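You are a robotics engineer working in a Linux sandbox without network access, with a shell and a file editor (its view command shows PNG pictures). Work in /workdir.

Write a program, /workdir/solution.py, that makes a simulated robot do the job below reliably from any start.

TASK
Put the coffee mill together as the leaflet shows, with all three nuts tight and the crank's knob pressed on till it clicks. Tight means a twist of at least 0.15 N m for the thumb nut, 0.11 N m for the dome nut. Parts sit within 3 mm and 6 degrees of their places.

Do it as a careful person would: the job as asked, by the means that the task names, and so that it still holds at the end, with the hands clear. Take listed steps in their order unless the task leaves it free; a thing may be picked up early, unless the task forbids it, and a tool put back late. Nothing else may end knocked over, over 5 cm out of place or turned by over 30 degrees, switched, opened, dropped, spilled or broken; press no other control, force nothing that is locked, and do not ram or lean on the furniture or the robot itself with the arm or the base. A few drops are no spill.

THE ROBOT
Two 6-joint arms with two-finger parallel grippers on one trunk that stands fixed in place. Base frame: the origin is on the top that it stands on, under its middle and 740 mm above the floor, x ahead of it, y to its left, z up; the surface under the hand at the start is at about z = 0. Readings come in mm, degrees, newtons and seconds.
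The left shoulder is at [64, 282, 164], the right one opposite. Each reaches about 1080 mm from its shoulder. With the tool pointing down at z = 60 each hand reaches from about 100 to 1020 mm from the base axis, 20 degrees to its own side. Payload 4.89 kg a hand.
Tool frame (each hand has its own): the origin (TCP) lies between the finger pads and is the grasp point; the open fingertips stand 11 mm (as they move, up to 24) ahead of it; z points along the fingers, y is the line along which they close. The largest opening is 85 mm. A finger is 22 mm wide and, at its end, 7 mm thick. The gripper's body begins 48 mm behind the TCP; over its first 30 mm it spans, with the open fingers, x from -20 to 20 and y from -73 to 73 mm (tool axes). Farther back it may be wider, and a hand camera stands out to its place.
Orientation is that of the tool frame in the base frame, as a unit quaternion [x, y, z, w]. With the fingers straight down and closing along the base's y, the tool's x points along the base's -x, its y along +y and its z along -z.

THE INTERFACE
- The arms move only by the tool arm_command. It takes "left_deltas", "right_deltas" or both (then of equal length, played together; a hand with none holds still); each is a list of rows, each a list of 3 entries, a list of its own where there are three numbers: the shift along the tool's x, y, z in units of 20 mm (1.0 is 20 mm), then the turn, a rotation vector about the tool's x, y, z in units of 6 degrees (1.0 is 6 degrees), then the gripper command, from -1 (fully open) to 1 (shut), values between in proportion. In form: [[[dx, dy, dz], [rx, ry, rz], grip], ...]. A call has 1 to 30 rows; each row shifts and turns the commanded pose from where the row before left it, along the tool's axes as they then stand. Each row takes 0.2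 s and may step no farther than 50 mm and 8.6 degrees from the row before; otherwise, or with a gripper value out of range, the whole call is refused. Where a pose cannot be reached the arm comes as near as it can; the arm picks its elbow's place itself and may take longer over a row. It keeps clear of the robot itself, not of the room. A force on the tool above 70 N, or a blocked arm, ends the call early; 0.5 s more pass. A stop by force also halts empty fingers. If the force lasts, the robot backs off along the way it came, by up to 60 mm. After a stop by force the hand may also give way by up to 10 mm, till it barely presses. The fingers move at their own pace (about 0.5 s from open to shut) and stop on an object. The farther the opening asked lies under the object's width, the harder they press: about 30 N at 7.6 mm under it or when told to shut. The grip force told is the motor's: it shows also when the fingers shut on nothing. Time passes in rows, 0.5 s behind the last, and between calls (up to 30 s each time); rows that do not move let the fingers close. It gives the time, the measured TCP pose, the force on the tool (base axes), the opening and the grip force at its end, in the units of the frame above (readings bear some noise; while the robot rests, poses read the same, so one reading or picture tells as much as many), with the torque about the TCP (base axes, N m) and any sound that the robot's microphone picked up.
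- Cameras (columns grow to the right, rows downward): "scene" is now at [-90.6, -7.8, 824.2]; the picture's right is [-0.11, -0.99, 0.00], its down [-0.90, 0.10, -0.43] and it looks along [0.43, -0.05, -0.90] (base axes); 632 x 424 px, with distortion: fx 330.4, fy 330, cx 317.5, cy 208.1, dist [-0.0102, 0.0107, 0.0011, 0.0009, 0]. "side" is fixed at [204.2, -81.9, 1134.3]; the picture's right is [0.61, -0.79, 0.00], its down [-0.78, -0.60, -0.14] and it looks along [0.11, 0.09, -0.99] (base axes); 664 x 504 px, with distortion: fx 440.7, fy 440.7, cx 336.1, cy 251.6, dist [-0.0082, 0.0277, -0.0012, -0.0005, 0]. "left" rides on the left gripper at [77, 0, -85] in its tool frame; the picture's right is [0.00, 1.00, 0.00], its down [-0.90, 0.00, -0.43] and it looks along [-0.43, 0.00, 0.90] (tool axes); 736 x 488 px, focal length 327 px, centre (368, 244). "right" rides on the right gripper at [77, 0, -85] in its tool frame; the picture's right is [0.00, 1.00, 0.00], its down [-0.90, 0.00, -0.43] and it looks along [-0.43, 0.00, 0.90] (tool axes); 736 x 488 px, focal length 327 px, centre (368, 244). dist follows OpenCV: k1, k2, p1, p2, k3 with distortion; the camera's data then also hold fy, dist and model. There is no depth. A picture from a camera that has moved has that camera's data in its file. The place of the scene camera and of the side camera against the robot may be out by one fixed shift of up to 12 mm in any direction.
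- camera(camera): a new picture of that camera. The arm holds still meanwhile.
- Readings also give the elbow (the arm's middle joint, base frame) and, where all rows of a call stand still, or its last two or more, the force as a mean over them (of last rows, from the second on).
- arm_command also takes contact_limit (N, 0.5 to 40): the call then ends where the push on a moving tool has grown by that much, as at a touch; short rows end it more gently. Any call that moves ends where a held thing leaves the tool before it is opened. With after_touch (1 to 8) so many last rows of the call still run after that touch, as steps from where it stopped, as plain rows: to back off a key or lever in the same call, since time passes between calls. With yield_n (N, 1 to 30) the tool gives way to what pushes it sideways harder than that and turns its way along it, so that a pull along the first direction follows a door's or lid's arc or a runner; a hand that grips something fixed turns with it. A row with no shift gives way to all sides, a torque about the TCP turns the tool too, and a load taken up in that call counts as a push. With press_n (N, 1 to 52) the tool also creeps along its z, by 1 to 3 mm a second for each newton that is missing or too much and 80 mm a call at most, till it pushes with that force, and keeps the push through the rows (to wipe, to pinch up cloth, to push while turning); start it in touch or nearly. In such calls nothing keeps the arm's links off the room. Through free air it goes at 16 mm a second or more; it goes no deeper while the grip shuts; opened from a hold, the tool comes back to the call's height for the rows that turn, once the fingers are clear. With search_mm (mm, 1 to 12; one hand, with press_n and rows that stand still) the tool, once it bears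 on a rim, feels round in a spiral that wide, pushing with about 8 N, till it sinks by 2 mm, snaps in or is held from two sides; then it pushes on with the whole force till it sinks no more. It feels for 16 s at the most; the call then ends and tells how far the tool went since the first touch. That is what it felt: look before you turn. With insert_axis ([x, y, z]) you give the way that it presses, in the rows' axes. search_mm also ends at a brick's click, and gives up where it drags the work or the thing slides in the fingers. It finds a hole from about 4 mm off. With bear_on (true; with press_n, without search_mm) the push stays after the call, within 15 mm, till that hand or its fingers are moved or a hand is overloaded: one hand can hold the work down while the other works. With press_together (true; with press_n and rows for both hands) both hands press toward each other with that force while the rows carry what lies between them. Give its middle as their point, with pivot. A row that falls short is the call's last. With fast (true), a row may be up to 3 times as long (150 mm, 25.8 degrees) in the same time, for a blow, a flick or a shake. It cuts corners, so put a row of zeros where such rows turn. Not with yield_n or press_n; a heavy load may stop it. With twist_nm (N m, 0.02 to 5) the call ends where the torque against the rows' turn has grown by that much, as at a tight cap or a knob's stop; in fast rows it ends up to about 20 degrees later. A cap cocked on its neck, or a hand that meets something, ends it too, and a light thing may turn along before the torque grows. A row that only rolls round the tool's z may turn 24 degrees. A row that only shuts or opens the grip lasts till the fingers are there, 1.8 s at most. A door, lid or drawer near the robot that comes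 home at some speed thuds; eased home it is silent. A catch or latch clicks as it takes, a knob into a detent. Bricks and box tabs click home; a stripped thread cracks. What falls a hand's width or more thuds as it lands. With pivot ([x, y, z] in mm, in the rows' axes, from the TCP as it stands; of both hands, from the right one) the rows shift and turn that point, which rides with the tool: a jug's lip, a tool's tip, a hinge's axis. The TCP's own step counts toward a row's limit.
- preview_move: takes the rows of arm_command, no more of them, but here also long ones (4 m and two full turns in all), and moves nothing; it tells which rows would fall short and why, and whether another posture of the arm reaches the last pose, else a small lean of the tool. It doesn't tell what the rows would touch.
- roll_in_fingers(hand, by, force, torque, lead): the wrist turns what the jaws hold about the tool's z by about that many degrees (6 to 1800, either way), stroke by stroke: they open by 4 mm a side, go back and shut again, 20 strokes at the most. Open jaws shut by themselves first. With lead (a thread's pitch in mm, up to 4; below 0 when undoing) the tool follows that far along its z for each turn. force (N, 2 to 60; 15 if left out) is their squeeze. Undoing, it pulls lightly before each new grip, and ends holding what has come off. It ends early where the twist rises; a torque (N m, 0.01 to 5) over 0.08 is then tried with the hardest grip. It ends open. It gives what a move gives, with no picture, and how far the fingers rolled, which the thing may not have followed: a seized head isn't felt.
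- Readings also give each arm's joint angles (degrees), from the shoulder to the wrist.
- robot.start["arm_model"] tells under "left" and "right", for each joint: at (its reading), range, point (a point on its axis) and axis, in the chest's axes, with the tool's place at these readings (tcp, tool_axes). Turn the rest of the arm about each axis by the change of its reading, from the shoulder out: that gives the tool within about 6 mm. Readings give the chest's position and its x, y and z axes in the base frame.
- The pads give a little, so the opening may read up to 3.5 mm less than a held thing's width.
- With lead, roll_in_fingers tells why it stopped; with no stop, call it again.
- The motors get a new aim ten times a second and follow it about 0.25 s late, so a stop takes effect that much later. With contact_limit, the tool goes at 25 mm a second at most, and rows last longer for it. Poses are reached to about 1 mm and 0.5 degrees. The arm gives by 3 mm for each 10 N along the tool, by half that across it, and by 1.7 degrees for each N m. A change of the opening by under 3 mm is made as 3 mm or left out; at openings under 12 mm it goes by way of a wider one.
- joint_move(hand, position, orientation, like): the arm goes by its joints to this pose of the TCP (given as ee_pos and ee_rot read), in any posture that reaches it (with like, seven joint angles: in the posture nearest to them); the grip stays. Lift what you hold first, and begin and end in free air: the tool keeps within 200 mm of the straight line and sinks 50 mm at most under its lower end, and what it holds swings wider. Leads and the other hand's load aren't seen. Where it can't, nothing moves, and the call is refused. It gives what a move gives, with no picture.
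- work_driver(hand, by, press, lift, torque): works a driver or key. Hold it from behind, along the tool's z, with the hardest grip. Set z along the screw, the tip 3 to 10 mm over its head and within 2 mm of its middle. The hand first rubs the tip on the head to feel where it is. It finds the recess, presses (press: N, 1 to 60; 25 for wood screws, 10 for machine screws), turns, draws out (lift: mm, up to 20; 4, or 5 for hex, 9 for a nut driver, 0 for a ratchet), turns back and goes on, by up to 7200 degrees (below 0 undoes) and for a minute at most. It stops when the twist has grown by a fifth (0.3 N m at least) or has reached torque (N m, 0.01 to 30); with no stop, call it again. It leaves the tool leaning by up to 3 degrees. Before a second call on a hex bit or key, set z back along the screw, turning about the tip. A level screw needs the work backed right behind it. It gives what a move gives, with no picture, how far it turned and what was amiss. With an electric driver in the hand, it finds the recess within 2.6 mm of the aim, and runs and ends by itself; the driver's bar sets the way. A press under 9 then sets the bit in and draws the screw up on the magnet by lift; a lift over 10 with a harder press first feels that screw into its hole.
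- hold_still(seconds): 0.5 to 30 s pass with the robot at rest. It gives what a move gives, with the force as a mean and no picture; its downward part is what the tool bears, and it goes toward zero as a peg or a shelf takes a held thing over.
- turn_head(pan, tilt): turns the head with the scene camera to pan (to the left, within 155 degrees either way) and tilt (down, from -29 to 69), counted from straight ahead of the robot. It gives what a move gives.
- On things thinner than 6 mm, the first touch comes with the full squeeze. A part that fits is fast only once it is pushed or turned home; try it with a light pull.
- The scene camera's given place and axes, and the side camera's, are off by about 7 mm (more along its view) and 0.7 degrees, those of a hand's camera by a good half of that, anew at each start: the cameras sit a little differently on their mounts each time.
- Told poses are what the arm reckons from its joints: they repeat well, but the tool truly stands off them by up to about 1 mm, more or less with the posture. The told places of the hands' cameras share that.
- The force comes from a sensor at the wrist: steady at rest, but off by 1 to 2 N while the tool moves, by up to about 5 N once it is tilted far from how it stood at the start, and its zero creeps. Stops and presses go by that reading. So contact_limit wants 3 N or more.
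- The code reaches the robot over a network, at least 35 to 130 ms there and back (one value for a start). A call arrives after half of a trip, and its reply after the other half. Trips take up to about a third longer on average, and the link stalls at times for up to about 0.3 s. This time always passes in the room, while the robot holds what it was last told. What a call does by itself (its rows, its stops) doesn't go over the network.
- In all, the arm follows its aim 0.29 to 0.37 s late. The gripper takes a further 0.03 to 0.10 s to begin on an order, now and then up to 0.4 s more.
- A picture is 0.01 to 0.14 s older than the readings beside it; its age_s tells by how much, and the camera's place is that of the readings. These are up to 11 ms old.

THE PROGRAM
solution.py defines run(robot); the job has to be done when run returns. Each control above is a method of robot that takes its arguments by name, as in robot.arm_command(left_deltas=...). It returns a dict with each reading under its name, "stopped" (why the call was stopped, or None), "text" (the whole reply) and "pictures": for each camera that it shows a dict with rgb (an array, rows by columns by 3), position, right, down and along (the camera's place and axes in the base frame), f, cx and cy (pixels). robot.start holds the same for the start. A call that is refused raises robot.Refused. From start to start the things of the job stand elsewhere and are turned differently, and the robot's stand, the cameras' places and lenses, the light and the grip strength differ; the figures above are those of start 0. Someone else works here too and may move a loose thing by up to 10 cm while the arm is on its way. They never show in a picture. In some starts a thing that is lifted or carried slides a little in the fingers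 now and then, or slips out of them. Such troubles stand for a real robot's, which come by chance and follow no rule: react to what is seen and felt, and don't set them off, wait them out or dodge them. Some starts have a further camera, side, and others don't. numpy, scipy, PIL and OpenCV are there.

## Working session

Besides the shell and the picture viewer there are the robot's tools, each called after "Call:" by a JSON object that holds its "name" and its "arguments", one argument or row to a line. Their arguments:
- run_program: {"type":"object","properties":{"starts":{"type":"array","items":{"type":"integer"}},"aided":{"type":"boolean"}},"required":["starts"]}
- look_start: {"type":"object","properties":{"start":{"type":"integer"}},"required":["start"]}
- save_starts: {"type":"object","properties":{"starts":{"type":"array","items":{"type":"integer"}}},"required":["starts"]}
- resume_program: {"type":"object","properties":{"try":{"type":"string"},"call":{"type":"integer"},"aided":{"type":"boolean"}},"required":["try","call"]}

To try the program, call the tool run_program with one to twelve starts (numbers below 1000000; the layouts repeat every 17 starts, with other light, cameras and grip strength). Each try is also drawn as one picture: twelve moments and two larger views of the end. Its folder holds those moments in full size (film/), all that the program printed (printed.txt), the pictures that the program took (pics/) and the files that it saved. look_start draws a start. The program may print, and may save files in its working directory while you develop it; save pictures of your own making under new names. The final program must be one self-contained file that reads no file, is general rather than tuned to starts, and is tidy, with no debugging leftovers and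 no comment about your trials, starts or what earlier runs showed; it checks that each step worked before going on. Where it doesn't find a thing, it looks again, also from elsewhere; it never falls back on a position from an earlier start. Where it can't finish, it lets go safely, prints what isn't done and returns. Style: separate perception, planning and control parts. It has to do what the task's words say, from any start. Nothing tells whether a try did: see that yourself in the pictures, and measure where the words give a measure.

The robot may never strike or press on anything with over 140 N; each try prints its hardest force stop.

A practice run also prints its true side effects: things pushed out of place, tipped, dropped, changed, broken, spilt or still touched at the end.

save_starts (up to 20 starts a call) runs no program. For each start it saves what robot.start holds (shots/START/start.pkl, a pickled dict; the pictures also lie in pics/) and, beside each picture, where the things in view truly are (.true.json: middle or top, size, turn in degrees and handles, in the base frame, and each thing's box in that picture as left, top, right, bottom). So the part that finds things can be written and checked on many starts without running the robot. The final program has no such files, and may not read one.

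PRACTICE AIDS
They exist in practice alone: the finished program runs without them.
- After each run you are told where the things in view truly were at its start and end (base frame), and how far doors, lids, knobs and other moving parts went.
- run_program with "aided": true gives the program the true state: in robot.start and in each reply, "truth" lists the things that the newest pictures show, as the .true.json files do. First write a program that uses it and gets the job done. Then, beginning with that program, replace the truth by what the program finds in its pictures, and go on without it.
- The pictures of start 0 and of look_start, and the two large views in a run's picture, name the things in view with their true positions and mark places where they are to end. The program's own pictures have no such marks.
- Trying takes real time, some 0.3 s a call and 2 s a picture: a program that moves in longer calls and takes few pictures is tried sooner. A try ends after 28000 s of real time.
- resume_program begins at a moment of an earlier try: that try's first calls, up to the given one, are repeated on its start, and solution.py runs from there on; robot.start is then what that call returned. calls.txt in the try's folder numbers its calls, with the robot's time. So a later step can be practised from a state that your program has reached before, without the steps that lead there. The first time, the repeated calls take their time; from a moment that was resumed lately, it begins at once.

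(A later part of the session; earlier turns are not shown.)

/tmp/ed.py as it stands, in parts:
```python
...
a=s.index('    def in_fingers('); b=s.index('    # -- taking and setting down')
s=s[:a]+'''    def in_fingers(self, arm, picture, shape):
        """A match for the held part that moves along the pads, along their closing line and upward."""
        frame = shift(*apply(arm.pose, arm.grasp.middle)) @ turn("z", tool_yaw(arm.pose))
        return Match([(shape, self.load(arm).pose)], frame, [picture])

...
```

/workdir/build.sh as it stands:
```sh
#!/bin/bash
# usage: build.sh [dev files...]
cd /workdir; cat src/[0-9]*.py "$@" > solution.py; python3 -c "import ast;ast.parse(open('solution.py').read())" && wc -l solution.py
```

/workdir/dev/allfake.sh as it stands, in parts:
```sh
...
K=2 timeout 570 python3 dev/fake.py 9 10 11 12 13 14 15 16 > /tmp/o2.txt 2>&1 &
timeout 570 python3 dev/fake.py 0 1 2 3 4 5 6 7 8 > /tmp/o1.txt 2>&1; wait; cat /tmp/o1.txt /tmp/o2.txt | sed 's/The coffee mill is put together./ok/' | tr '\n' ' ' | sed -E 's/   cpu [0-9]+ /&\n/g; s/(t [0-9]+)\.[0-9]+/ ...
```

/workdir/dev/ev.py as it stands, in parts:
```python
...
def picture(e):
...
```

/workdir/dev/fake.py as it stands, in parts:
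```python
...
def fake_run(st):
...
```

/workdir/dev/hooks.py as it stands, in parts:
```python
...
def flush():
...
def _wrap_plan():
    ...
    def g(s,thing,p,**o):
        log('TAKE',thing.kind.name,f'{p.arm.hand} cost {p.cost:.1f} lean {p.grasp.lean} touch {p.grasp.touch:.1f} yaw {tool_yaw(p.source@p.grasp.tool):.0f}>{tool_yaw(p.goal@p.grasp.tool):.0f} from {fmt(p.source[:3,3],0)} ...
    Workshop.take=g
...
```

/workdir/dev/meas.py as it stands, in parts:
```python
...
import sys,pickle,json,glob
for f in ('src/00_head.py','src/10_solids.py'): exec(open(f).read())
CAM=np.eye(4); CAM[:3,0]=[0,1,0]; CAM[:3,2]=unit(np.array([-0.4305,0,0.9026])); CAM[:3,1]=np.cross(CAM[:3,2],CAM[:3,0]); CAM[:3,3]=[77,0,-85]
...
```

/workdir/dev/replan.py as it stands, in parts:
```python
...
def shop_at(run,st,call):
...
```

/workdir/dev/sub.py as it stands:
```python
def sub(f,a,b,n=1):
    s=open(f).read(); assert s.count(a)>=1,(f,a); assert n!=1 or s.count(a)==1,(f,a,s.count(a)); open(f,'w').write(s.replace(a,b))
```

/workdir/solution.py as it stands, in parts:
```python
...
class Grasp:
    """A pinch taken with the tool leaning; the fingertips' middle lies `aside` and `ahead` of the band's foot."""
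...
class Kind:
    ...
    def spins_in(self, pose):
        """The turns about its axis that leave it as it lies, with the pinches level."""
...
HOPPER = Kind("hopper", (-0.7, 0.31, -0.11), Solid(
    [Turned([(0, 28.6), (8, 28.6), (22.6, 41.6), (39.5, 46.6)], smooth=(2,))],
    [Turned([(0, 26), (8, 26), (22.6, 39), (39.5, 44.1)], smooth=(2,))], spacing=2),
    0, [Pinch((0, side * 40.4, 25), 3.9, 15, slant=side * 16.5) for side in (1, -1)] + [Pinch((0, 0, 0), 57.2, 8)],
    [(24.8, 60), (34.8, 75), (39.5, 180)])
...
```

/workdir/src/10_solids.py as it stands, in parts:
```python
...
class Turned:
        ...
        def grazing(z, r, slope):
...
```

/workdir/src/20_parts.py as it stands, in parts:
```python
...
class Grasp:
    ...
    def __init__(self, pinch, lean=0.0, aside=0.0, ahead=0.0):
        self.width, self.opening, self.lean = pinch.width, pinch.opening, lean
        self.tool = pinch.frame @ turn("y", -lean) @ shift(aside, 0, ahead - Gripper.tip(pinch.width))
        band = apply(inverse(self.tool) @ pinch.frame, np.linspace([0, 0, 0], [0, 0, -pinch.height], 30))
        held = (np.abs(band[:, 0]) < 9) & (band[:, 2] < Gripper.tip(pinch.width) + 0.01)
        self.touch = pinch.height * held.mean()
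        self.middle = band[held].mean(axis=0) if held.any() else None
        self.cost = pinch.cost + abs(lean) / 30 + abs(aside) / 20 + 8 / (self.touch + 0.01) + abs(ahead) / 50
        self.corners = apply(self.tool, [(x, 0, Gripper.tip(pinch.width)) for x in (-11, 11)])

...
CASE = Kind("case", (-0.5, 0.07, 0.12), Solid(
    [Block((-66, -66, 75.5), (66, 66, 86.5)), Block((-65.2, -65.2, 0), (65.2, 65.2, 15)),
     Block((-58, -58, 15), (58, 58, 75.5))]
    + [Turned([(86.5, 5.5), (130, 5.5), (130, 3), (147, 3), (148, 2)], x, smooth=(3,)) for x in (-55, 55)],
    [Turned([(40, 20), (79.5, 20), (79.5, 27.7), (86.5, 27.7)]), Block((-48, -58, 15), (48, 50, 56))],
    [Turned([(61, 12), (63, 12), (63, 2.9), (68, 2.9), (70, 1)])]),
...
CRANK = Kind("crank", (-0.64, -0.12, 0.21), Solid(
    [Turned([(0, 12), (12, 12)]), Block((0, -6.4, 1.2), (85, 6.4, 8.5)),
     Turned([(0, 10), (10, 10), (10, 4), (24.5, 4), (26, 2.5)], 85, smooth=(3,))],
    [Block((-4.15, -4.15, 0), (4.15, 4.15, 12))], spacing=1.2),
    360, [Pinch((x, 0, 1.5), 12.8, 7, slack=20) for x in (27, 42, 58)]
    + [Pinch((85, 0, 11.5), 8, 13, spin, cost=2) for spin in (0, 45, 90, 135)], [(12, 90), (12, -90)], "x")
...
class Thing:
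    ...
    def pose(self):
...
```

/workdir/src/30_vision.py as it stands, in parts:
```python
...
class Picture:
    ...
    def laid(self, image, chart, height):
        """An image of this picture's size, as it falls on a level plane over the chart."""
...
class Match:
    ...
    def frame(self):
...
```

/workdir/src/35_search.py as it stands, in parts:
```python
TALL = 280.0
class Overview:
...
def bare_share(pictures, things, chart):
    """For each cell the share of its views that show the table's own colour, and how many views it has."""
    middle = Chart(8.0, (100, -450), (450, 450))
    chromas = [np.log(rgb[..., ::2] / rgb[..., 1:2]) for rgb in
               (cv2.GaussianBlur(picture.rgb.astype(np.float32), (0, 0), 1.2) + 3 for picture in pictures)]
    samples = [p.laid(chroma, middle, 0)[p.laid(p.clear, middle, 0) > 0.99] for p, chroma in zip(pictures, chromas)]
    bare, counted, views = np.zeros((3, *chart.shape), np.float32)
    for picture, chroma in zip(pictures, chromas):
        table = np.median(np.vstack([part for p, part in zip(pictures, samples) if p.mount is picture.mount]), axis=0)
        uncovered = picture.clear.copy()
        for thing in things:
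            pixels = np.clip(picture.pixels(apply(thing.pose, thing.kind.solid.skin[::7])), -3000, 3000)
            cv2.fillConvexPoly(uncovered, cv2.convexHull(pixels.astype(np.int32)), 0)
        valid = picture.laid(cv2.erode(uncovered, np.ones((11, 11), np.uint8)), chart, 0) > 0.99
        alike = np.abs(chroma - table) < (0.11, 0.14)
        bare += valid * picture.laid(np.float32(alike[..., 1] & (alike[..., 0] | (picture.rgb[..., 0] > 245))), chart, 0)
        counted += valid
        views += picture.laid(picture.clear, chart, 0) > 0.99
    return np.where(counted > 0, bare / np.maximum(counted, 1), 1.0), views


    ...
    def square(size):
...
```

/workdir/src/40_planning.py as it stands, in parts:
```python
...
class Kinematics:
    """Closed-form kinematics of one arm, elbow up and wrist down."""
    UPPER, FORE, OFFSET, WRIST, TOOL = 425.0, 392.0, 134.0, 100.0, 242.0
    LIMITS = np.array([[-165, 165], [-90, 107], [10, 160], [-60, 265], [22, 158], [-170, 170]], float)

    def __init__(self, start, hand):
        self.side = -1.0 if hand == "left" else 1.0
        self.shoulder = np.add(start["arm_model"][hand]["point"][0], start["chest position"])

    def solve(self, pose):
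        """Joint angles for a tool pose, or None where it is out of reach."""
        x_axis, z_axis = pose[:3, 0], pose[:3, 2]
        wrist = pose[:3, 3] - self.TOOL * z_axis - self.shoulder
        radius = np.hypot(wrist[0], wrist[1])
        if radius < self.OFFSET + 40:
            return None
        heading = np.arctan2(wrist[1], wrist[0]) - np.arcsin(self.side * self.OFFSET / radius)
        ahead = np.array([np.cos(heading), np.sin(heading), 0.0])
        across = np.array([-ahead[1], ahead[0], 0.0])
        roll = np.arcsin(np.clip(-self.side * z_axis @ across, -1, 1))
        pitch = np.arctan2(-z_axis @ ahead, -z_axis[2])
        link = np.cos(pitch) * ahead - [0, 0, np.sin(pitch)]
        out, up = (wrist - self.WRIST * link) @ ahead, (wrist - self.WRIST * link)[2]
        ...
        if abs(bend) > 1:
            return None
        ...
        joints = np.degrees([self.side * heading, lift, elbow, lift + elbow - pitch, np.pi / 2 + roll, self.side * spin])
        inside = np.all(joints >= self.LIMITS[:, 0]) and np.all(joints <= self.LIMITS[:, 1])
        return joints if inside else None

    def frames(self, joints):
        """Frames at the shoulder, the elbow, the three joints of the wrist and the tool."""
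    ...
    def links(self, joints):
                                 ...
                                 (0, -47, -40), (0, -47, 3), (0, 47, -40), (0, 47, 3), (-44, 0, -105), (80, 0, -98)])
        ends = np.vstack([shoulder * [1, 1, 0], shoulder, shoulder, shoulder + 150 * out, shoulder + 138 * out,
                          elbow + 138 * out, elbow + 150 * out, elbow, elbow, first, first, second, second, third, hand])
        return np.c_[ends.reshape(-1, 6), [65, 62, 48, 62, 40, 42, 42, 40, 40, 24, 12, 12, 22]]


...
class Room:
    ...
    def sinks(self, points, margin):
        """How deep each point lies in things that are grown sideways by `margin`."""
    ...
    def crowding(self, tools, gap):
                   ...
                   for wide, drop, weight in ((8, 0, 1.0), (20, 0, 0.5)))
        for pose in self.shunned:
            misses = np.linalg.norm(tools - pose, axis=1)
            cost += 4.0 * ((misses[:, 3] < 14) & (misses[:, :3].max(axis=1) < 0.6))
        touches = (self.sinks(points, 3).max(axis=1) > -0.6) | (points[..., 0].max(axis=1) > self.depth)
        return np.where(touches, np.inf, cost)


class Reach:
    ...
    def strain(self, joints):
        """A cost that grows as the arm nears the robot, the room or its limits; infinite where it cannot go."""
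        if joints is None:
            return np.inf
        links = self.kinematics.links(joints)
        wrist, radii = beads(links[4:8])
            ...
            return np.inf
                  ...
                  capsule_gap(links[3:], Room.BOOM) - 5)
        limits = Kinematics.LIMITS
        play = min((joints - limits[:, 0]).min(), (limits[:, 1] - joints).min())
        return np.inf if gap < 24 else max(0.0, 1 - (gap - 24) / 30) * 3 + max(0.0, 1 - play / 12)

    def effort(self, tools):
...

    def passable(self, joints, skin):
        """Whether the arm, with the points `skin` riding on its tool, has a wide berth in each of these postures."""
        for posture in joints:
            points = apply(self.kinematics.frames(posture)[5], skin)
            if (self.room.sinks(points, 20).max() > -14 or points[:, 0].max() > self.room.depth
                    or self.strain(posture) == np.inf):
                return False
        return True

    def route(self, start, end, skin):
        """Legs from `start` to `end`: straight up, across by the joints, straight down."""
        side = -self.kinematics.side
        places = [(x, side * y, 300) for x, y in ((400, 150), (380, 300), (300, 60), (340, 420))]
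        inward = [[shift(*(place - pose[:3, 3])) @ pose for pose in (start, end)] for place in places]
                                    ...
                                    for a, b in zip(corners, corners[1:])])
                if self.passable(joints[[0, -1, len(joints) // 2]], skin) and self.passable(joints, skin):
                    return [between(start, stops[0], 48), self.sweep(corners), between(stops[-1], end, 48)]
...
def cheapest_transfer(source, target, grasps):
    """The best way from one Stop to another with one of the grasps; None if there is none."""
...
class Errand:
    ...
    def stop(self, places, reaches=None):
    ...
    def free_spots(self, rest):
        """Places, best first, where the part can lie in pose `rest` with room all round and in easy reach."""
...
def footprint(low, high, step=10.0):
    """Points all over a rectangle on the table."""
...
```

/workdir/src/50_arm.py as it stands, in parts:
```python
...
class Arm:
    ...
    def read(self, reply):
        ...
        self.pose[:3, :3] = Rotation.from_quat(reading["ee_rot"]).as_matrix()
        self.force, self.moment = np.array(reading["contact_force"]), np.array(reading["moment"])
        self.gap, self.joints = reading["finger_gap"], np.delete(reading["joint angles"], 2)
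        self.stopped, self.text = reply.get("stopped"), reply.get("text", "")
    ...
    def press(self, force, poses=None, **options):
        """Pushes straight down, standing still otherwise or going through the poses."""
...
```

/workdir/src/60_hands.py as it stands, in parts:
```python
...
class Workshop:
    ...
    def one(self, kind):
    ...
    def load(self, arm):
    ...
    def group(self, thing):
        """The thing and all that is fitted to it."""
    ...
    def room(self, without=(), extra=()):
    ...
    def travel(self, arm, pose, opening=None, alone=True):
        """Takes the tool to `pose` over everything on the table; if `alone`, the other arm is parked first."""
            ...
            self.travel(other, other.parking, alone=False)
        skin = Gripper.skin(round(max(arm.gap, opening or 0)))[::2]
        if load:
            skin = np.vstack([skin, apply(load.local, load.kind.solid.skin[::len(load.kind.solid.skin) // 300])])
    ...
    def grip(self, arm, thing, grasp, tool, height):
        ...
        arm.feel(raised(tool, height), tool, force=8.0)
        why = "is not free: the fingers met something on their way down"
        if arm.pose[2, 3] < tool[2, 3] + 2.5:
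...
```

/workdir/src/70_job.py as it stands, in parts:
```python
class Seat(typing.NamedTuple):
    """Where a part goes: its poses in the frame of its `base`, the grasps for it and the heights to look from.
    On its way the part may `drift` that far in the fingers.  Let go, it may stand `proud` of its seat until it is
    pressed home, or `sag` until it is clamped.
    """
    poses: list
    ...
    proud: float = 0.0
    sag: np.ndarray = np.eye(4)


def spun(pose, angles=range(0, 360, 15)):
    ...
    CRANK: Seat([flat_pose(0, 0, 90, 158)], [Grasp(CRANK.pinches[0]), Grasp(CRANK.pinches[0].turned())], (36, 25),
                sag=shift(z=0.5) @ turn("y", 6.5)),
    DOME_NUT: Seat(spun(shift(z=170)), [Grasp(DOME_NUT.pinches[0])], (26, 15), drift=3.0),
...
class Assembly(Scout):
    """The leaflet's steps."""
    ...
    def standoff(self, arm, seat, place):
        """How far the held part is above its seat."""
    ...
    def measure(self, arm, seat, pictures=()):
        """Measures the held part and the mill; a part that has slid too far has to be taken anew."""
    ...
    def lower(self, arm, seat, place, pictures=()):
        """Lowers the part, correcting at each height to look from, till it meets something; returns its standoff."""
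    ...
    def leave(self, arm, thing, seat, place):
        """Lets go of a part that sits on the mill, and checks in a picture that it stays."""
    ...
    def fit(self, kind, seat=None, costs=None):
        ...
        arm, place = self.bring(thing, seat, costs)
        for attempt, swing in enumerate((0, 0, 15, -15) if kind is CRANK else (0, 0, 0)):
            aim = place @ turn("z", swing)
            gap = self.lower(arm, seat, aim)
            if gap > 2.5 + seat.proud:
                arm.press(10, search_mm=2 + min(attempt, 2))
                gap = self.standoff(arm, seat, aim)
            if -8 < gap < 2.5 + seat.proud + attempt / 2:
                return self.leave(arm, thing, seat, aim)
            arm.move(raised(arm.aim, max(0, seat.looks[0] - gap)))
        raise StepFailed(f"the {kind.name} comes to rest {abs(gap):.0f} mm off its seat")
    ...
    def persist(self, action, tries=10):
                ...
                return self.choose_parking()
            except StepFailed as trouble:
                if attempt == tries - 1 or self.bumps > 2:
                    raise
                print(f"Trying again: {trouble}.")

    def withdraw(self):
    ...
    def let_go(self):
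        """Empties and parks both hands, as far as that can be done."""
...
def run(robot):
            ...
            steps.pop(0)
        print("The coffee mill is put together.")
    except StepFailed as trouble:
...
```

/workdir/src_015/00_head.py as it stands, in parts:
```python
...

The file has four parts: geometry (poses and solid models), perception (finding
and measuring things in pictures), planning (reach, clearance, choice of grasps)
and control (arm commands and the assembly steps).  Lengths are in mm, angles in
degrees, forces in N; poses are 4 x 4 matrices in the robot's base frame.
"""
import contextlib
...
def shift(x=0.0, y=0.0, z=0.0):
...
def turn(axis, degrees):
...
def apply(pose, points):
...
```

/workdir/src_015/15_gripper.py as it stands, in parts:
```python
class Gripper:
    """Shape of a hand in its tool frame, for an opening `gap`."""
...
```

```bash
cd /workdir && cat > /tmp/e.py <<'E'
exec(open('dev/sub.py').read())
P='src/40_planning.py'
sub(P,'''    LIMITS = np.array([[-165, 165], [-90, 107], [10, 160], [-60, 265], [22, 158], [-170, 170]], float)
''','''    LIMITS = np.array([[-165, 165], [-90, 107], [10, 156], [-60, 265], [22, 158], [-170, 170]], float)
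''')
sub(P,'''        """Joint angles for a tool pose, or None where it is out of reach."""''','''        """Joint angles for a tool pose, or None where it is out of reach or well beyond the limits."""''')
sub(P,'''        inside = np.all(joints >= self.LIMITS[:, 0]) and np.all(joints <= self.LIMITS[:, 1])
        return joints if inside else None
''','''        return joints if self.play(joints) > -8 else None

    def play(self, joints):
        """How far the joint that is nearest to its limit stays inside it."""
        return min((joints - self.LIMITS[:, 0]).min(), (self.LIMITS[:, 1] - joints).min())
''')
sub(P,'''        if joints is None:
            return np.inf
        links''','''        if joints is None or self.kinematics.play(joints) < 0:
            return np.inf
        links''')
sub(P,'''        limits = Kinematics.LIMITS
        play = min((joints - limits[:, 0]).min(), (limits[:, 1] - joints).min())
        return np.inf if gap < 24 else max(0.0, 1 - (gap - 24) / 30) * 3 + max(0.0, 1 - play / 12)
''','''        if gap < 24:
            return np.inf
        return 3 * max(0.0, 1 - (gap - 24) / 30) + max(0.0, 1 - self.kinematics.play(joints) / 12)
''')
sub(P,'''    def passable(self, joints, skin):
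        """Whether the arm, with the points `skin` riding on its tool, has a wide berth in each of these postures."""
        for posture in joints:
            points = apply(self.kinematics.frames(posture)[5], skin)
            if (self.room.sinks(points, 20).max() > -14 or points[:, 0].max() > self.room.depth
                    or self.strain(posture) == np.inf):
                return False
        return True

    def route(self, start, end, skin):
        """Legs from `start` to `end`: straight up, across by the joints, straight down."""
        side = -self.kinematics.side
''','''    def passable(self, joints, skin, leeway=0.0):
        """Whether the arm, with the points `skin` riding on its tool, has a wide berth in each of these postures.

        Within `leeway` degrees of the first of them it may be cramped.
        """
        for posture in joints:
            points = apply(self.kinematics.frames(posture)[5], skin)
            if self.room.sinks(points, 20).max() > -14 or points[:, 0].max() > self.room.depth:
                return False
            if np.abs(posture - joints[0]).max() >= leeway and self.strain(posture) == np.inf:
                return False
        return True

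    def route(self, start, end, skin):
        """Legs from `start` to `end`: straight up, across by the joints, straight down."""
        side, leeway = -self.kinematics.side, 15.0 * (self.strain(self.kinematics.solve(start)) == np.inf)
''')
sub(P,'''                if self.passable(joints[[0, -1, len(joints) // 2]], skin) and self.passable(joints, skin):''',
'''                if all(self.passable(some, skin, leeway) for some in (joints[[0, -1, len(joints) // 2]], joints)):''')
sub(P,'''        for pose in self.shunned:
            misses = np.linalg.norm(tools - pose, axis=1)
            cost += 4.0 * ((misses[:, 3] < 14) & (misses[:, :3].max(axis=1) < 0.6))
        touches = (self.sinks(points, 3).max(axis=1) > -0.6) | (points[..., 0].max(axis=1) > self.depth)
        return np.where(touches, np.inf, cost)
''','''        misses = np.linalg.norm(tools[:, None] - np.reshape(self.shunned, (-1, 4, 4)), axis=2)
        failures = ((misses[..., 3] < 14) & (misses[..., :3].max(axis=2) < 0.6)).sum(axis=1)
        touches = (self.sinks(points, 3).max(axis=1) > -0.6) | (points[..., 0].max(axis=1) > self.depth)
        return np.where(touches | (failures > 2), np.inf, cost + 4.0 * failures)
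''')
H='src/60_hands.py'
sub(H,'''        skin = Gripper.skin(round(max(arm.gap, opening or 0)))[::2]
''','''        gaps = np.linspace(arm.gap, arm.gap if opening is None else opening, 3).round()
        skin = np.vstack([Gripper.skin(gap)[::2] for gap in set(gaps)])
''')
sub(H,'''"is not free: the fingers met something on their way down"''','''"is not free: the fingers do not get down to it"''')
J='src/70_job.py'
sub(J,'''        for attempt, swing in enumerate((0, 0, 15, -15) if kind is CRANK else (0, 0, 0)):
            aim = place @ turn("z", swing)
            gap = self.lower(arm, seat, aim)
            if gap > 2.5 + seat.proud:
                arm.press(10, search_mm=2 + min(attempt, 2))
                gap = self.standoff(arm, seat, aim)
            if -8 < gap < 2.5 + seat.proud + attempt / 2:
                return self.leave(arm, thing, seat, aim)
''','''        for attempt in range(seat.tries):
            gap = self.lower(arm, seat, place)
            if gap > 2.5 + seat.proud:
                arm.press(10, search_mm=2 + attempt)
                self.measure(arm, seat)
                gap = self.standoff(arm, seat, place)
            if -8 < gap < 2.5 + seat.proud + attempt / 2:
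                return self.leave(arm, thing, seat, place)
''')
sub(J,'''    pressed home, or `sag` until it is clamped.
''','''    pressed home, or `sag` until it is clamped.  After so many `tries` it is put aside and all is measured anew.
''')
sub(J,'''    sag: np.ndarray = np.eye(4)
''','''    sag: np.ndarray = np.eye(4)
    tries: int = 3
''')
sub(J,'''sag=shift(z=0.5) @ turn("y", 6.5)),''','''sag=shift(z=0.5) @ turn("y", 6.5), tries=1),''')
E
python /tmp/e.py && grep -n "kinematics.solve\|turner.solve" src/*.py | cut -c1-170; grep -h -B1 -A1 "search_mm" runs/01[5-9]_*/log.txt | cut -c1-150 | grep STANDOFF
```

```text
src/40_planning.py:140:        first, worst = self.kinematics.solve(tools[0]), 0.0
src/40_planning.py:142:            joints = self.kinematics.solve(tool)
src/40_planning.py:150:        worst, last = 0.0, self.kinematics.solve(tools[0])
src/40_planning.py:152:            joints = self.kinematics.solve(tool)
src/40_planning.py:173:        side, leeway = -self.kinematics.side, 15.0 * (self.strain(self.kinematics.solve(start)) == np.inf)
src/40_planning.py:181:                corners = [self.kinematics.solve(pose) for pose in stops]
src/60_hands.py:41:        parked = {arm: arm.kinematics.links(arm.kinematics.solve(arm.parking)) for arm in self.arms}
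src/65_scout.py:39:        middle = arm.kinematics.solve(tool_pose(point, 90 * arm.kinematics.side))
src/70_job.py:277:            joints = turner.solve(tool_pose((*pose[:2, 3], 205), 90 * turner.side))
src/70_job.py:396:            holding = holder.kinematics.links(holder.kinematics.solve(self.level_crank() @ grasp.tool))
[327 941s]     STANDOFF dome nut 25.0
[338 968s]     STANDOFF dome nut 4.0
[243 753s]     STANDOFF crank 8.0
[244 771s]     STANDOFF crank -1.5
[103 254s]     STANDOFF ring burr 5.4
[104 272s]     STANDOFF ring burr 2.1
[282 734s]     STANDOFF crank 10.8
[283 752s]     STANDOFF crank 1.2
[417 1050s]     STANDOFF dome nut 10.4
[428 1090s]     STANDOFF dome nut 10.5
[145 370s]     STANDOFF hopper 14.4
[146 374s]     STANDOFF hopper 1.8
[333 868s]     STANDOFF dome nut 6.6
[345 910s]     STANDOFF dome nut 6.4
[268 700s]     STANDOFF dome nut 5.8
[118 295s]     STANDOFF ring burr 2.8
[119 312s]     STANDOFF ring burr 2.5
[125 322s]     STANDOFF ring burr 6.0
[126 339s]     STANDOFF ring burr 1.5
[301 784s]     STANDOFF dome nut 6.0
[313 826s]     STANDOFF dome nut 6.3
[113 276s]     STANDOFF bridge 25.9
[114 293s]     STANDOFF bridge 25.9
[119 299s]     STANDOFF bridge 14.6
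[120 317s]     STANDOFF bridge -4.7
[357 927s]     STANDOFF knob 5.1
[358 941s]     STANDOFF knob -34.4
[93 248s]     STANDOFF ring burr 3.6
[94 266s]     STANDOFF ring burr -0.1
[114 308s]     STANDOFF ring burr 2.7
[115 325s]     STANDOFF ring burr 1.7
[130 351s]     STANDOFF hopper 2.7
[131 369s]     STANDOFF hopper 2.3
[83 233s]     STANDOFF ring burr 3.1
[84 250s]     STANDOFF ring burr 1.7
[149 369s]     STANDOFF bridge 28.3
[150 375s]     STANDOFF bridge 0.8
[271 765s]     STANDOFF crank 10.7
[272 782s]     STANDOFF crank 7.7
[278 789s]     STANDOFF crank 10.6
[279 806s]     STANDOFF crank 6.9
[284 812s]     STANDOFF crank 6.5
[285 827s]     STANDOFF crank -0.4
[105 277s]     STANDOFF ring burr 6.4
[106 294s]     STANDOFF ring burr 0.9
```

```bash
cd /workdir && ./build.sh dev/hooks.py dev/exp7.py && python dev/replan.py knob:019:123:333 && cat > /tmp/a.py <<'E'
import sys; sys.argv=['x']
exec(open('/workdir/dev/replan.py').read())
np.set_printoptions(precision=1,suppress=True,linewidth=160)
os.makedirs('/tmp/fk3',exist_ok=True); os.chdir('/tmp/fk3'); open('log.txt','w')
s,e=shop_at('019','117',288)
s.travel(s.arms[0],s.arms[0].parking,alone=False); print(open('log.txt').read())
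s,e=shop_at('019','117',252)
ev=pickle.load(open('/workdir/runs/019_start117/events.pkl','rb')); goal=[x for x in ev if x['call']==254][0]['tools'][0]
open('log.txt','w'); s.travel(s.arms[0],goal,33); print(open('log.txt').read())
E
python /tmp/a.py
```

```text
2530 solution.py
== knob ['019', '123', '333'] [ 363. -482.   11.] up 0.18 reach True
ok
[0 0s] TAKE knob right cost 7.4 lean 0 touch 18.0 yaw -53>30 from (363 -482 11) to (320 -233 11) cpu 10
[14 28s] TAKE knob right cost 3.5 lean 24 touch 15.0 yaw -60>-120 from (320 -233 11) to (330 -225 0) cpu 14
 t 15
[1 5s] arm_ l 22  pos (420.0 320.0 380.0) F (0.0 0.0 -15.5) M (0.00 0.00 0.00) gap 85.0 | 

[2 3s] arm_ r 10  pos (420.0 -320.0 380.0) F (0.0 0.0 -8.2) M (0.00 0.00 0.00) gap 85.0 | 
[3 4s] arm_ l 1  pos (326.4 -104.3 229.3) F (0.0 0.0 -11.1) M (0.00 0.00 0.00) gap 85.0 | 
[4 9s] arm_ l 22  pos (236.6 341.5 69.3) F (0.0 0.0 -26.6) M (0.00 0.00 0.00) gap 33.0 | 
```

```bash
cd /workdir && for s in 118 120; do echo == $s; grep "TROUBLE\|STANDOFF\|LEAVE" runs/019_start$s/log.txt | cut -c1-120 | tr '\n' ';' | sed 's/  */ /g'; echo; done; python - <<'E'
import pickle
for s in (118,120,108,113,133,121):
    ev=pickle.load(open(f'/workdir/runs/019_start{s}/events.pkl','rb')); T={t['name']:t for t in ev[-1]['truth']}
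    print(s,[(n,T[n]['centre'],T[n]['yaw'],T[n]['tilt']) for n in('coffee mill case','burr shaft','mill crank','dome nut','crank knob','setting wheel','nylon bush') if n in T])
E
```

```text
== 118
[92 255s] STANDOFF burr shaft 1.9;[95 257s] LEAVE burr shaft sup 0.76/0.97 0.66/1.00;[105 277s] STANDOFF ring burr 6.4;[106 294s] STANDOFF ring burr 0.9;[109 297s] LEAVE ring burr sup 0.76/0.90 0.84/0.90;[122 319s] STANDOFF hopper 0.7;[125 322s] LEAVE hopper sup 0.75/0.70 0.94/0.63;[136 339s] STANDOFF bridge 1.1;[139 341s] LEAVE bridge sup 0.77/0.93 0.74/0.93;[153 367s] STANDOFF thumb nut 5.5;[176 481s] TROUBLE the thumb nut slipped out of the fingers;[230 602s] STANDOFF thumb nut 6.0;[257 712s] STANDOFF bush 0.8;[260 715s] LEAVE bush sup 0.76/0.97 0.83/0.81;[268 732s] STANDOFF setting wheel 0.4;[271 734s] LEAVE setting wheel sup 0.70/0.97 0.57/0.89;[288 767s] STANDOFF crank -0.2;[291 769s] LEAVE crank sup 0.69/0.98 0.69/0.98 0.66/0.98;[320 831s] STANDOFF dome nut 6.2;[375 1012s] STANDOFF knob 0.2;[378 1015s] LEAVE knob sup 0.78/1.00 0.78/1.00 0.79/1.00;
== 120
[71 224s] TROUBLE the burr shaft slipped out of the fingers;[91 268s] STANDOFF burr shaft 0.8;[94 271s] LEAVE burr shaft sup 0.71/0.98 0.60/1.00;[104 292s] STANDOFF ring burr 1.9;[107 295s] LEAVE ring burr sup 0.76/0.91 0.79/0.91;[118 318s] STANDOFF hopper -0.1;[121 321s] LEAVE hopper sup 0.72/0.69 0.90/0.63;[132 340s] STANDOFF bridge -0.2;[135 343s] LEAVE bridge sup 0.76/0.93 0.76/0.93;[148 366s] STANDOFF thumb nut 5.8;[180 488s] STANDOFF thumb nut 5.6;[208 605s] STANDOFF bush -0.3;[211 607s] LEAVE bush sup 0.68/1.00 0.87/0.80;[229 649s] STANDOFF setting wheel -0.3;[232 651s] LEAVE setting wheel sup 0.71/1.00 0.63/0.92;[245 691s] TROUBLE the crank slipped out of the fingers;[273 762s] STANDOFF crank 0.1;[276 764s] LEAVE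 crank sup 0.74/0.99 0.74/0.99 0.72/0.98;[295 809s] STANDOFF dome nut 5.3;[349 995s] STANDOFF knob -0.8;[352 997s] LEAVE knob sup 0.80/1.00 0.80/1.00 0.78/1.00;
118 [('coffee mill case', [255.0, -28.0, 74.0], 83.0, 0), ('burr shaft', [254.0, -27.0, 121.0], -14.0, 1), ('mill crank', [212.0, -22.0, 170.0], 173.0, 1), ('dome nut', [252.0, -27.0, 180.0], -15.0, 1), ('crank knob', [168.0, -17.0, 187.0], 74.0, 1), ('setting wheel', [253.0, -27.0, 152.0], -165.0, 0), ('nylon bush', [254.0, -27.0, 143.0], 168.0, 0)]
120 [('coffee mill case', [333.0, -71.0, 74.0], -93.0, 0), ('burr shaft', [334.0, -71.0, 121.0], 172.0, 1), ('mill crank', [376.0, -73.0, 170.0], -2.0, 1), ('dome nut', [335.0, -71.0, 180.0], -166.0, 1), ('crank knob', [420.0, -74.0, 188.0], -34.0, 1), ('setting wheel', [334.0, -71.0, 152.0], -127.0, 0), ('nylon bush', [334.0, -71.0, 143.0], 38.0, 0)]
108 [('coffee mill case', [404.0, 18.0, 74.0], -74.0, 0), ('burr shaft', [405.0, 18.0, 121.0], 8.0, 2), ('mill crank', [446.0, 29.0, 170.0], 15.0, 2), ('dome nut', [406.0, 19.0, 180.0], 130.0, 2), ('crank knob', [489.0, 40.0, 187.0], -89.0, 2), ('setting wheel', [405.0, 19.0, 152.0], -70.0, 0), ('nylon bush', [405.0, 19.0, 143.0], -143.0, 0)]
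113 [('coffee mill case', [337.0, -40.0, 74.0], -89.0, 0), ('burr shaft', [337.0, -40.0, 121.0], 173.0, 1), ('mill crank', [379.0, -41.0, 171.0], -1.0, 1), ('dome nut', [338.0, -40.0, 180.0], 116.0, 1), ('crank knob', [423.0, -41.0, 188.0], -84.0, 1), ('setting wheel', [337.0, -40.0, 152.0], -70.0, 0), ('nylon bush', [337.0, -40.0, 143.0], 177.0, 0)]
133 [('coffee mill case', [273.0, 50.0, 74.0], 16.0, 0), ('burr shaft', [273.0, 51.0, 121.0], 99.0, 1), ('mill crank', [262.0, 91.0, 170.0], 105.0, 1), ('dome nut', [273.0, 51.0, 180.0], -43.0, 1), ('crank knob', [250.0, 134.0, 188.0], 8.0, 1), ('setting wheel', [273.0, 51.0, 152.0], 39.0, 0), ('nylon bush', [273.0, 51.0, 143.0], 28.0, 0)]
121 [('coffee mill case', [348.0, -25.0, 74.0], -117.0, 0), ('burr shaft', [348.0, -25.0, 121.0], -123.0, 1), ('mill crank', [386.0, -44.0, 170.0], -27.0, 1), ('dome nut', [349.0, -26.0, 180.0], -97.0, 1), ('crank knob', [425.0, -64.0, 188.0], 122.0, 1), ('setting wheel', [349.0, -26.0, 152.0], -176.0, 0), ('nylon bush', [349.0, -26.0, 143.0], 16.0, 0)]
```

```bash
cd /workdir && cat build.sh; ./build.sh; awk 'length>120{print FILENAME":"FNR": "length": "$0}' src/*.py; python -m pyflakes solution.py 2>&1 | head -3; python -m pycodestyle --version 2>&1 | head -1; python - <<'E'
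import re
L=open('/workdir/solution.py').read().split('\n')
for i,l in enumerate(L):
    if re.match(r'(class |def |# ====)',l) and not L[i-1].startswith(('#','@')):
        n=0
        while L[i-1-n]=='': n+=1
        if n!=2: print(i+1,n,l)
for i in range(len(L)-3):
    if L[i]==L[i+1]==L[i+2]=='': print('3 blank',i+1)
E
```

```text
#!/bin/bash
# usage: build.sh [dev files...]
cd /workdir; cat src/[0-9]*.py "$@" > solution.py; python3 -c "import ast;ast.parse(open('solution.py').read())" && wc -l solution.py
2415 solution.py
src/10_solids.py:96: 121:             below, above = (np.cos(angles - bearing) > grazing(self.z[k], self.r[k], s) for s in self.slope[k - 1:k + 1])
src/30_vision.py:82: 121:         return cv2.warpPerspective(image, lens @ plane, chart.shape[::-1], flags=cv2.INTER_LINEAR | cv2.WARP_INVERSE_MAP)
src/35_search.py:151: 121:         bare += valid * picture.laid(np.float32(alike[..., 1] & (alike[..., 0] | (picture.rgb[..., 0] > 245))), chart, 0)
src/35_search.py:173: 126:     rest = cv2.dilate(covered * (broad == 0), square(9)) * np.where((y > min(sides) - 150) & (y < max(sides) + 150), 55, TALL)
src/40_planning.py:36: 121:         joints = np.degrees([self.side * heading, lift, elbow, lift + elbow - pitch, np.pi / 2 + roll, self.side * spin])
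src/40_planning.py:61: 121:                           elbow + 138 * out, elbow + 150 * out, elbow, elbow, first, first, second, second, third, hand])
src/40_planning.py:295: 121:             plan = cheapest_transfer(self.here, self.stop(itertools.islice(self.free_spots(rest), 60)), self.kind.grasps)
src/40_planning.py:306: 128:             target, grasps = self.stop(itertools.islice(spots, 120 // len(self.kind.spins_in(rest)) // 2 + 4)), self.kind.grasps
src/70_job.py:27: 126:     HOPPER: Seat(spun(shift(z=86.5), (-20, 0, 20, 160, 180, 200)), [Grasp(pinch) for pinch in HOPPER.pinches[:2]], (106, 26)),
python3.13: No module named pyflakes
python3.13: No module named pycodestyle
31 1 def shift(x=0.0, y=0.0, z=0.0):
297 1 class Gripper:
347 3 # =============================================================================
351 1 class Pinch:
551 1 # =============================================================================
555 1 def sample(image, pixels):
832 3 def calibrate_on_solid(pictures, solid, pose, others):
1031 1 class Kinematics:
1369 1 class Arm:
3 blank 344
3 blank 829
```

```bash
cd /workdir && cat > /tmp/e.py <<'E'
exec(open('dev/sub.py').read())
import glob,re
sub('src/00_head.py','''The file has four parts: geometry (poses and solid models), perception (finding
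and measuring things in pictures), planning (reach, clearance, choice of grasps)
and control (arm commands and the assembly steps).  Lengths are in mm, angles in
degrees, forces in N; poses are 4 x 4 matrices in the robot's base frame.
''','''The file has five sections: geometry (poses and solids), the mill's parts (shapes
and grasps), perception (finding and measuring things in pictures), planning
(reach, clearance, choice of grasps) and control (arm commands and the assembly
steps).  Lengths are in mm, angles in degrees, forces in N; poses are 4 x 4
matrices in the robot's base frame.
''')
sub('src/10_solids.py','''            below, above = (np.cos(angles - bearing) > grazing(self.z[k], self.r[k], s) for s in self.slope[k - 1:k + 1])
''','''            facing = np.cos(angles - bearing)
            below, above = (facing > grazing(self.z[k], self.r[k], slope) for slope in self.slope[k - 1:k + 1])
''')
sub('src/30_vision.py','''        return cv2.warpPerspective(image, lens @ plane, chart.shape[::-1], flags=cv2.INTER_LINEAR | cv2.WARP_INVERSE_MAP)
''','''        flags = cv2.INTER_LINEAR | cv2.WARP_INVERSE_MAP
        return cv2.warpPerspective(image, lens @ plane, chart.shape[::-1], flags=flags)
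''')
sub('src/35_search.py','''        alike = np.abs(chroma - table) < (0.11, 0.14)
        bare += valid * picture.laid(np.float32(alike[..., 1] & (alike[..., 0] | (picture.rgb[..., 0] > 245))), chart, 0)
''','''        alike, glaring = np.abs(chroma - table) < (0.11, 0.14), picture.rgb[..., 0] > 245
        bare += valid * picture.laid(np.float32(alike[..., 1] & (alike[..., 0] | glaring)), chart, 0)
''')
sub('src/35_search.py','''    rest = cv2.dilate(covered * (broad == 0), square(9)) * np.where((y > min(sides) - 150) & (y < max(sides) + 150), 55, TALL)
    return np.maximum(leaflets, rest)
''','''    near_parts = (y > min(sides) - 150) & (y < max(sides) + 150)
    return np.maximum(leaflets, cv2.dilate(covered * (broad == 0), square(9)) * np.where(near_parts, 55, TALL))
''')
P='src/40_planning.py'
sub(P,'''        joints = np.degrees([self.side * heading, lift, elbow, lift + elbow - pitch, np.pi / 2 + roll, self.side * spin])
''','''        nod = lift + elbow - pitch
        joints = np.degrees([self.side * heading, lift, elbow, nod, np.pi / 2 + roll, self.side * spin])
''')
sub(P,'''        ends = np.vstack([shoulder * [1, 1, 0], shoulder, shoulder, shoulder + 150 * out, shoulder + 138 * out,
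                          elbow + 138 * out, elbow + 150 * out, elbow, elbow, first, first, second, second, third, hand])
''','''        ends = np.vstack([shoulder * [1, 1, 0], shoulder, shoulder, shoulder + 150 * out,
                          shoulder + 138 * out, elbow + 138 * out, elbow + 150 * out, elbow,
                          elbow, first, first, second, second, third, hand])
''')
sub(P,'''            plan = cheapest_transfer(self.here, self.stop(itertools.islice(self.free_spots(rest), 60)), self.kind.grasps)
''','''            spots = self.stop(itertools.islice(self.free_spots(rest), 60))
            plan = cheapest_transfer(self.here, spots, self.kind.grasps)
''')
sub(P,'''            target, grasps = self.stop(itertools.islice(spots, 120 // len(self.kind.spins_in(rest)) // 2 + 4)), self.kind.grasps
''','''            count = 4 + 60 // len(self.kind.spins_in(rest))
            target, grasps = self.stop(itertools.islice(spots, count)), self.kind.grasps
''')
sub('src/70_job.py','''    HOPPER: Seat(spun(shift(z=86.5), (-20, 0, 20, 160, 180, 200)), [Grasp(pinch) for pinch in HOPPER.pinches[:2]], (106, 26)),
''','''    HOPPER: Seat(spun(shift(z=86.5), (-20, 0, 20, 160, 180, 200)), [Grasp(pinch) for pinch in HOPPER.pinches[:2]],
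                 (106, 26)),
''')
for k,f in enumerate(sorted(glob.glob('src/*.py'))):
    s=open(f).read().strip('\n')+'\n'
    s=re.sub(r'\n{4,}','\n\n\n',s)
    s=re.sub(r'(# ={77}\n# [^\n]*\n# ={77}\n)\n+',r'\1\n\n',s)
    open(f,'w').write(('\n\n' if k else '')+s)
E
python /tmp/e.py; ./build.sh; awk 'length>120{print FILENAME":"FNR": "length": "$0}' solution.py; python - <<'E'
import re,ast
src=open('/workdir/solution.py').read(); L=src.split('\n')
for i,l in enumerate(L):
    if re.match(r'(class |def |# ====)',l) and not L[i-1].startswith(('#','@')):
        n=0
        while L[i-1-n]=='': n+=1
        if n!=2: print(i+1,n,l)
# unused names
tree=ast.parse(src)
names=[n.name for n in ast.walk(tree) if isinstance(n,(ast.FunctionDef,ast.ClassDef))]+[t.id for n in tree.body if isinstance(n,ast.Assign) for t in n.targets if isinstance(t,ast.Name)]
names+=[n.attr for n in ast.walk(tree) if isinstance(n,ast.Attribute) and isinstance(n.ctx,ast.Store)]
for n in sorted(set(names)):
    if len(re.findall(r'\b'+n+r'\b',src))<2: print('unused',n)
loads={n.attr for n in ast.walk(tree) if isinstance(n,ast.Attribute) and isinstance(n.ctx,ast.Load)}
print({n.attr for n in ast.walk(tree) if isinstance(n,ast.Attribute) and isinstance(n.ctx,ast.Store)}-loads)
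for f in ast.walk(tree):
    if isinstance(f,ast.FunctionDef):
        st={n.id for n in ast.walk(f) if isinstance(n,ast.Name) and isinstance(n.ctx,ast.Store)}|{a.arg for a in f.args.args}
        ld={n.id for n in ast.walk(f) if isinstance(n,ast.Name) and isinstance(n.ctx,ast.Load)}
        u=st-ld-{'_','self','cls'}
        if u: print(f.name,u)
E
```

```text
2428 solution.py
{'lean', 'moment'}
flanks {'eye', 'spacing'}
edges {'eye'}
edges {'eye'}
```

```bash
cd /workdir && cat > /tmp/e.py <<'E'
exec(open('dev/sub.py').read())
sub('src/20_parts.py','self.width, self.opening, self.lean = pinch.width, pinch.opening, lean','self.width, self.opening = pinch.width, pinch.opening')
sub('src/50_arm.py','''        self.force, self.moment = np.array(reading["contact_force"]), np.array(reading["moment"])
''','''        self.force = np.array(reading["contact_force"])
''')
sub('dev/hooks.py','lean {p.grasp.lean}','lean {np.degrees(np.arccos(np.clip(-p.grasp.tool[2,2],-1,1))):.0f}')
sub('src/70_job.py','''    except StepFailed as trouble:
        print(f"Stopped: {trouble}. Not done: " + "; ".join(name for name, _ in steps) + ".")
    finally:
        assembly.let_go()
''','''    except Exception as trouble:
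        print(f"Stopped: {trouble}. Not done: " + "; ".join(name for name, _ in steps) + ".")
    assembly.let_go()
''')
E
python /tmp/e.py; ./build.sh dev/hooks.py dev/exp7.py; cat dev/exp7.py | head -5; grep -h "no longer in its place" runs/*/log.txt | sed 's/.*TROUBLE//' | sort | uniq -c; grep -h "slipped" runs/*/log.txt | sed 's/.*TROUBLE//' | sort | uniq -c
cat > dev/moved.py <<'E'
# fake runs in which the case is pushed away after some step
import sys; __name__='m'
exec(open('/workdir/dev/fake.py').read())
D='/tmp/fk'+os.environ.get('K',''); os.makedirs(D,exist_ok=True); os.chdir(D); open('log.txt','w')
_persist=Assembly.persist
def persist(s,action,tries=3):
    s.count=getattr(s,'count',0)+1
    if s.count==WHEN:
        case=s.one(CASE); room=s.room(s.group(case)); old=case.pose
        for _ in range(200):
            a=RNG.uniform(0,360); P=shift(*(RNG.uniform(60,100)*turn('z',a)[:2,0]))@old@turn('z',RNG.uniform(-20,20))
            if room.sinks(apply(P,footprint((-66,-80),(66,66))),8).max()<=0 and P[0,3]<s.depth-90: case.local=P; break
        print('step',WHEN,old[:2,3].round(),'>',case.pose[:2,3].round(),end=' ')
    return _persist(s,action,tries)
Assembly.persist=persist
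for a in sys.argv[1:]:
    RNG=np.random.default_rng(int(a)); WHEN=RNG.integers(3,14); print('seed',a,end=' '); fake_run(int(a)%17); sys.stdout.flush()
E
export OMP_NUM_THREADS=1; (K=2 timeout 560 python dev/moved.py $(seq 17 33) > /tmp/o2.txt 2>&1 &) ; timeout 560 python dev/moved.py $(seq 0 16) > /tmp/o1.txt 2>&1; sleep 5; cat /tmp/o1.txt /tmp/o2.txt | sed 's/The coffee mill is put together./ok/' | tr '\n' ' ' | sed -E 's/   cpu [0-9]+ /&\n/g; s/(t [0-9]+)\.[0-9]+/\1/g' | cut -c1-400
```

```text
2542 solution.py
_Assembly=Assembly
class Assembly(_Assembly):
    ONLY=None
    def __init__(s,robot): super().__init__(robot if isinstance(robot,Spy) else Spy(robot)); Dev.shop=s
    def steps(s):
      1     raise Lost(f"the {thing.kind.name} is no longer in its place")
      1  dome nut the dome nut is no longer in its place belief (431 -209 13) tilt 88 truth (430 -205 10) tilt 180
      1  dome nut the dome nut is no longer in its place belief (64 -215 10) tilt 0 truth (152 -216 10) tilt 0
      2  in recovery the case is no longer in its place
      5  the case is no longer in its place
      1  the drawer is no longer in its place
      1  the ring burr is no longer in its place
      1  the thumb nut is no longer in its place
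      1 <run_path>.Lost: the drawer is no longer in its place
      1     raise Lost(f"the {load.kind.name} slipped out of the fingers")
      1     raise Lost(load, "slipped out of the fingers")
      3  in recovery the dome nut slipped out of the fingers
      1  in recovery the thumb nut slipped out of the fingers
      1  the burr shaft slipped out of the fingers
      2  the case slipped out of the fingers
      1  the crank slipped out of the fingers
      3  the dome nut slipped out of the fingers
      2  the thumb nut slipped out of the fingers
      1 <run_path>.Lost: the bridge slipped out of the fingers
      1 <run_path>.Lost: the thumb nut slipped out of the fingers
seed 0 0 step 12 [340.  20.] > [332.  81.] ok t 722 calls 315 cpu 44    cpu 44 
seed 1 1 step 8 [333. -72.] > [304.  -1.] ok t 664 calls 287 cpu 72    cpu 29 
seed 2 2 step 12 [340. -20.] > [312.  68.] ok t 690 calls 305 cpu 99    cpu 28 
seed 3 3 step 11 [346.  45.] > [354. 137.] ok t 673 calls 292 cpu 132    cpu 33 
seed 4 4 step 10 [ 238. -101.] > [ 139. -108.] ok t 739 calls 326 cpu 169    cpu 38 
seed 5 5 step 10 [340.   0.] > [369. -75.] ok t 687 calls 303 cpu 200    cpu 31 
seed 6 6 step 7 [340.   0.] > [299.  62.] ok t 692 calls 300 cpu 239    cpu 40 
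seed 7 7 step 13 [280. -20.] > [251.  70.] ok t 769 calls 337 cpu 283    cpu 45 
seed 8 8 step 10 [320. -40.] > [372. -95.] ok t 761 calls 336 cpu 333    cpu 51 
seed 9 9 step 7 [340. -60.] > [321.  22.] ok t 684 calls 303 cpu 363    cpu 31 
seed 10 10 step 11 [260. -80.] > [284.  10.] ok t 700 calls 310 cpu 404    cpu 41 
seed 11 11 step 4 [330. -40.] > [246. -40.] Trying again: the left arm has no clear way to [249. -30. 222.]. ok t 757 calls 331 cpu 450    cpu 47 
seed 12 12 step 9 [340.   0.] > [404. -22.] ok t 659 calls 286 cpu 477    cpu 28 
seed 13 13 step 12 [300. -40.] > [387.   6.] ok t 673 calls 296 cpu 508    cpu 32 
seed 14 14 step 4 [274.  35.] > [257. -42.] ok t 709 calls 310 cpu 549    cpu 41 
seed 17 0 step 11 [340.  20.] > [356.  94.] ok t 724 calls 315 cpu 44    cpu 45 
seed 18 1 step 12 [333. -72.] > [ 319. -142.] Trying again: the dome nut lies where no hand can get at it. Trying again: the dome nut lies where no hand can get at it. Stopped: the dome nut lies where no hand can get at it. Not done: tighten the dome nut; turn the crank as the leaflet shows; press on the knob; check the crank's direction. t 543 calls 239 cpu 82    cpu 39 
seed 19 2 step 9 [340. -20.] > [403. -52.] ok t 690 calls 304 cpu 110    cpu 29 
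seed 20 3 step 12 [346.  45.] > [283.  61.] ok t 647 calls 290 cpu 142    cpu 33 
seed 21 4 step 6 [ 238. -101.] > [ 168. -156.] ok t 737 calls 326 cpu 180    cpu 39 
seed 22 5 step 11 [340.   0.] > [360.  60.] ok t 689 calls 303 cpu 210    cpu 30 
seed 23 6 step 3 [340.   0.] > [276.  38.] ok t 702 calls 307 cpu 248    cpu 39 
seed 24 7 step 7 [280. -20.] > [211.  27.] ok t 772 calls 335 cpu 293    cpu 45 
seed 25 8 step 8 [320. -40.] > [ 335. -103.] ok t 748 calls 328 cpu 341    cpu 49 
seed 26 9 step 12 [340. -60.] > [346.   2.] ok t 703 calls 307 cpu 374    cpu 34 
seed 27 10 step 3 [260. -80.] > [235. -20.] ok t 709 calls 310 cpu 414    cpu 42 
seed 28 11 Trying again: the left arm has no clear way to [330. -30. 222.]. step 10 [330. -40.] > [ 398. -100.] ok t 771 calls 332 cpu 461    cpu 48 
seed 29 12 step 13 [340.   0.] > [259.  -3.] ok t 657 calls 286 cpu 488    cpu 28 
seed 30 13 step 4 [300. -40.] > [243. -13.] ok t 675 calls 295 cpu 520    cpu 32 
```

```bash
cd /workdir && K=3 python dev/fake.py 11; grep -B12 -A12 TROUBLE /tmp/fk3/log.txt | cut -c1-150 | grep -v camera
```

```text
11 Trying again: the left arm has no clear way to [330. -30. 222.].
The coffee mill is put together.
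t 777.6000000000222 calls 331 cpu 72
   cpu 60
[80 183s] arm_ r 9 {'contact_limit': 4.0} pos (330.0 -40.0 152.4) F (0.0 0.0 -548.4) M (0.00 0.00 0.00) gap 12 | 
[80 183s]     STANDOFF burr shaft -6.0
[81 184s] arm_ r 1  pos (330.0 -40.0 152.4) F (0.0 0.0 -551.2) M (0.00 0.00 0.00) gap 34.0 | 
[82 185s] arm_ r 3  pos (330.0 -40.0 212.4) F (0.0 0.0 -555.3) M (0.00 0.00 0.00) gap 34.0 | 
[83 185s]     LEAVE burr shaft sup
[83 185s] TAKE ring burr left cost 5.4 lean 21 touch 7.2 yaw 16>90 from (221 -425 0) to (330 -40 80) cpu 23
[84 191s] arm_ r 21  pos (420.0 -460.0 380.0) F (0.0 0.0 -572.1) M (0.00 0.00 0.00) gap 34.0 | 
[85 197s] arm_ l 30  pos (231.1 -422.1 70.2) F (0.0 0.0 -592.3) M (0.00 0.00 0.00) gap 72.2 | 
[87 201s] arm_ l 9 {'contact_limit': 8.0} pos (231.1 -422.1 30.2) F (0.0 0.0 -601.9) M (0.00 0.00 0.00) gap 72.2 | 
[88 202s] arm_ l 1  pos (231.1 -422.1 30.2) F (0.0 0.0 -604.8) M (0.00 0.00 0.00) gap 54.2 | 
[88 202s] TROUBLE the left arm has no clear way to [330. -30. 222.]
[88 202s] RECOVER
[89 208s] arm_ l 30  pos (420.0 460.0 380.0) F (0.0 0.0 -625.0) M (0.00 0.00 0.00) gap 54.2 | 
[90 212s] arm_ r 17  pos (330.0 -40.0 250.0) F (0.0 0.0 -637.5) M (0.00 0.00 0.00) gap 34.0 | 
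[92 217s] arm_ r 17  pos (420.0 -460.0 380.0) F (0.0 0.0 -651.9) M (0.00 0.00 0.00) gap 34.0 | 
[93 221s] arm_ l 17  pos (340.8 175.3 55.2) F (0.0 0.0 -664.3) M (0.00 0.00 0.00) gap 54.2 | 
[95 224s] arm_ l 7 {'contact_limit': 4.0} pos (340.8 175.3 25.2) F (0.0 0.0 -672.7) M (0.00 0.00 0.00) gap 54.2 | 
[96 225s] arm_ l 1  pos (340.8 175.3 25.2) F (0.0 0.0 -675.6) M (0.00 0.00 0.00) gap 72.2 | 
[96 225s] TAKE ring burr left cost 2.3 lean 21 touch 7.2 yaw -15>-90 from (330 175 0) to (330 -40 80) cpu 27
[97 228s] arm_ l 8  pos (340.5 172.6 70.2) F (0.0 0.0 -682.6) M (0.00 0.00 0.00) gap 72.2 | 
```

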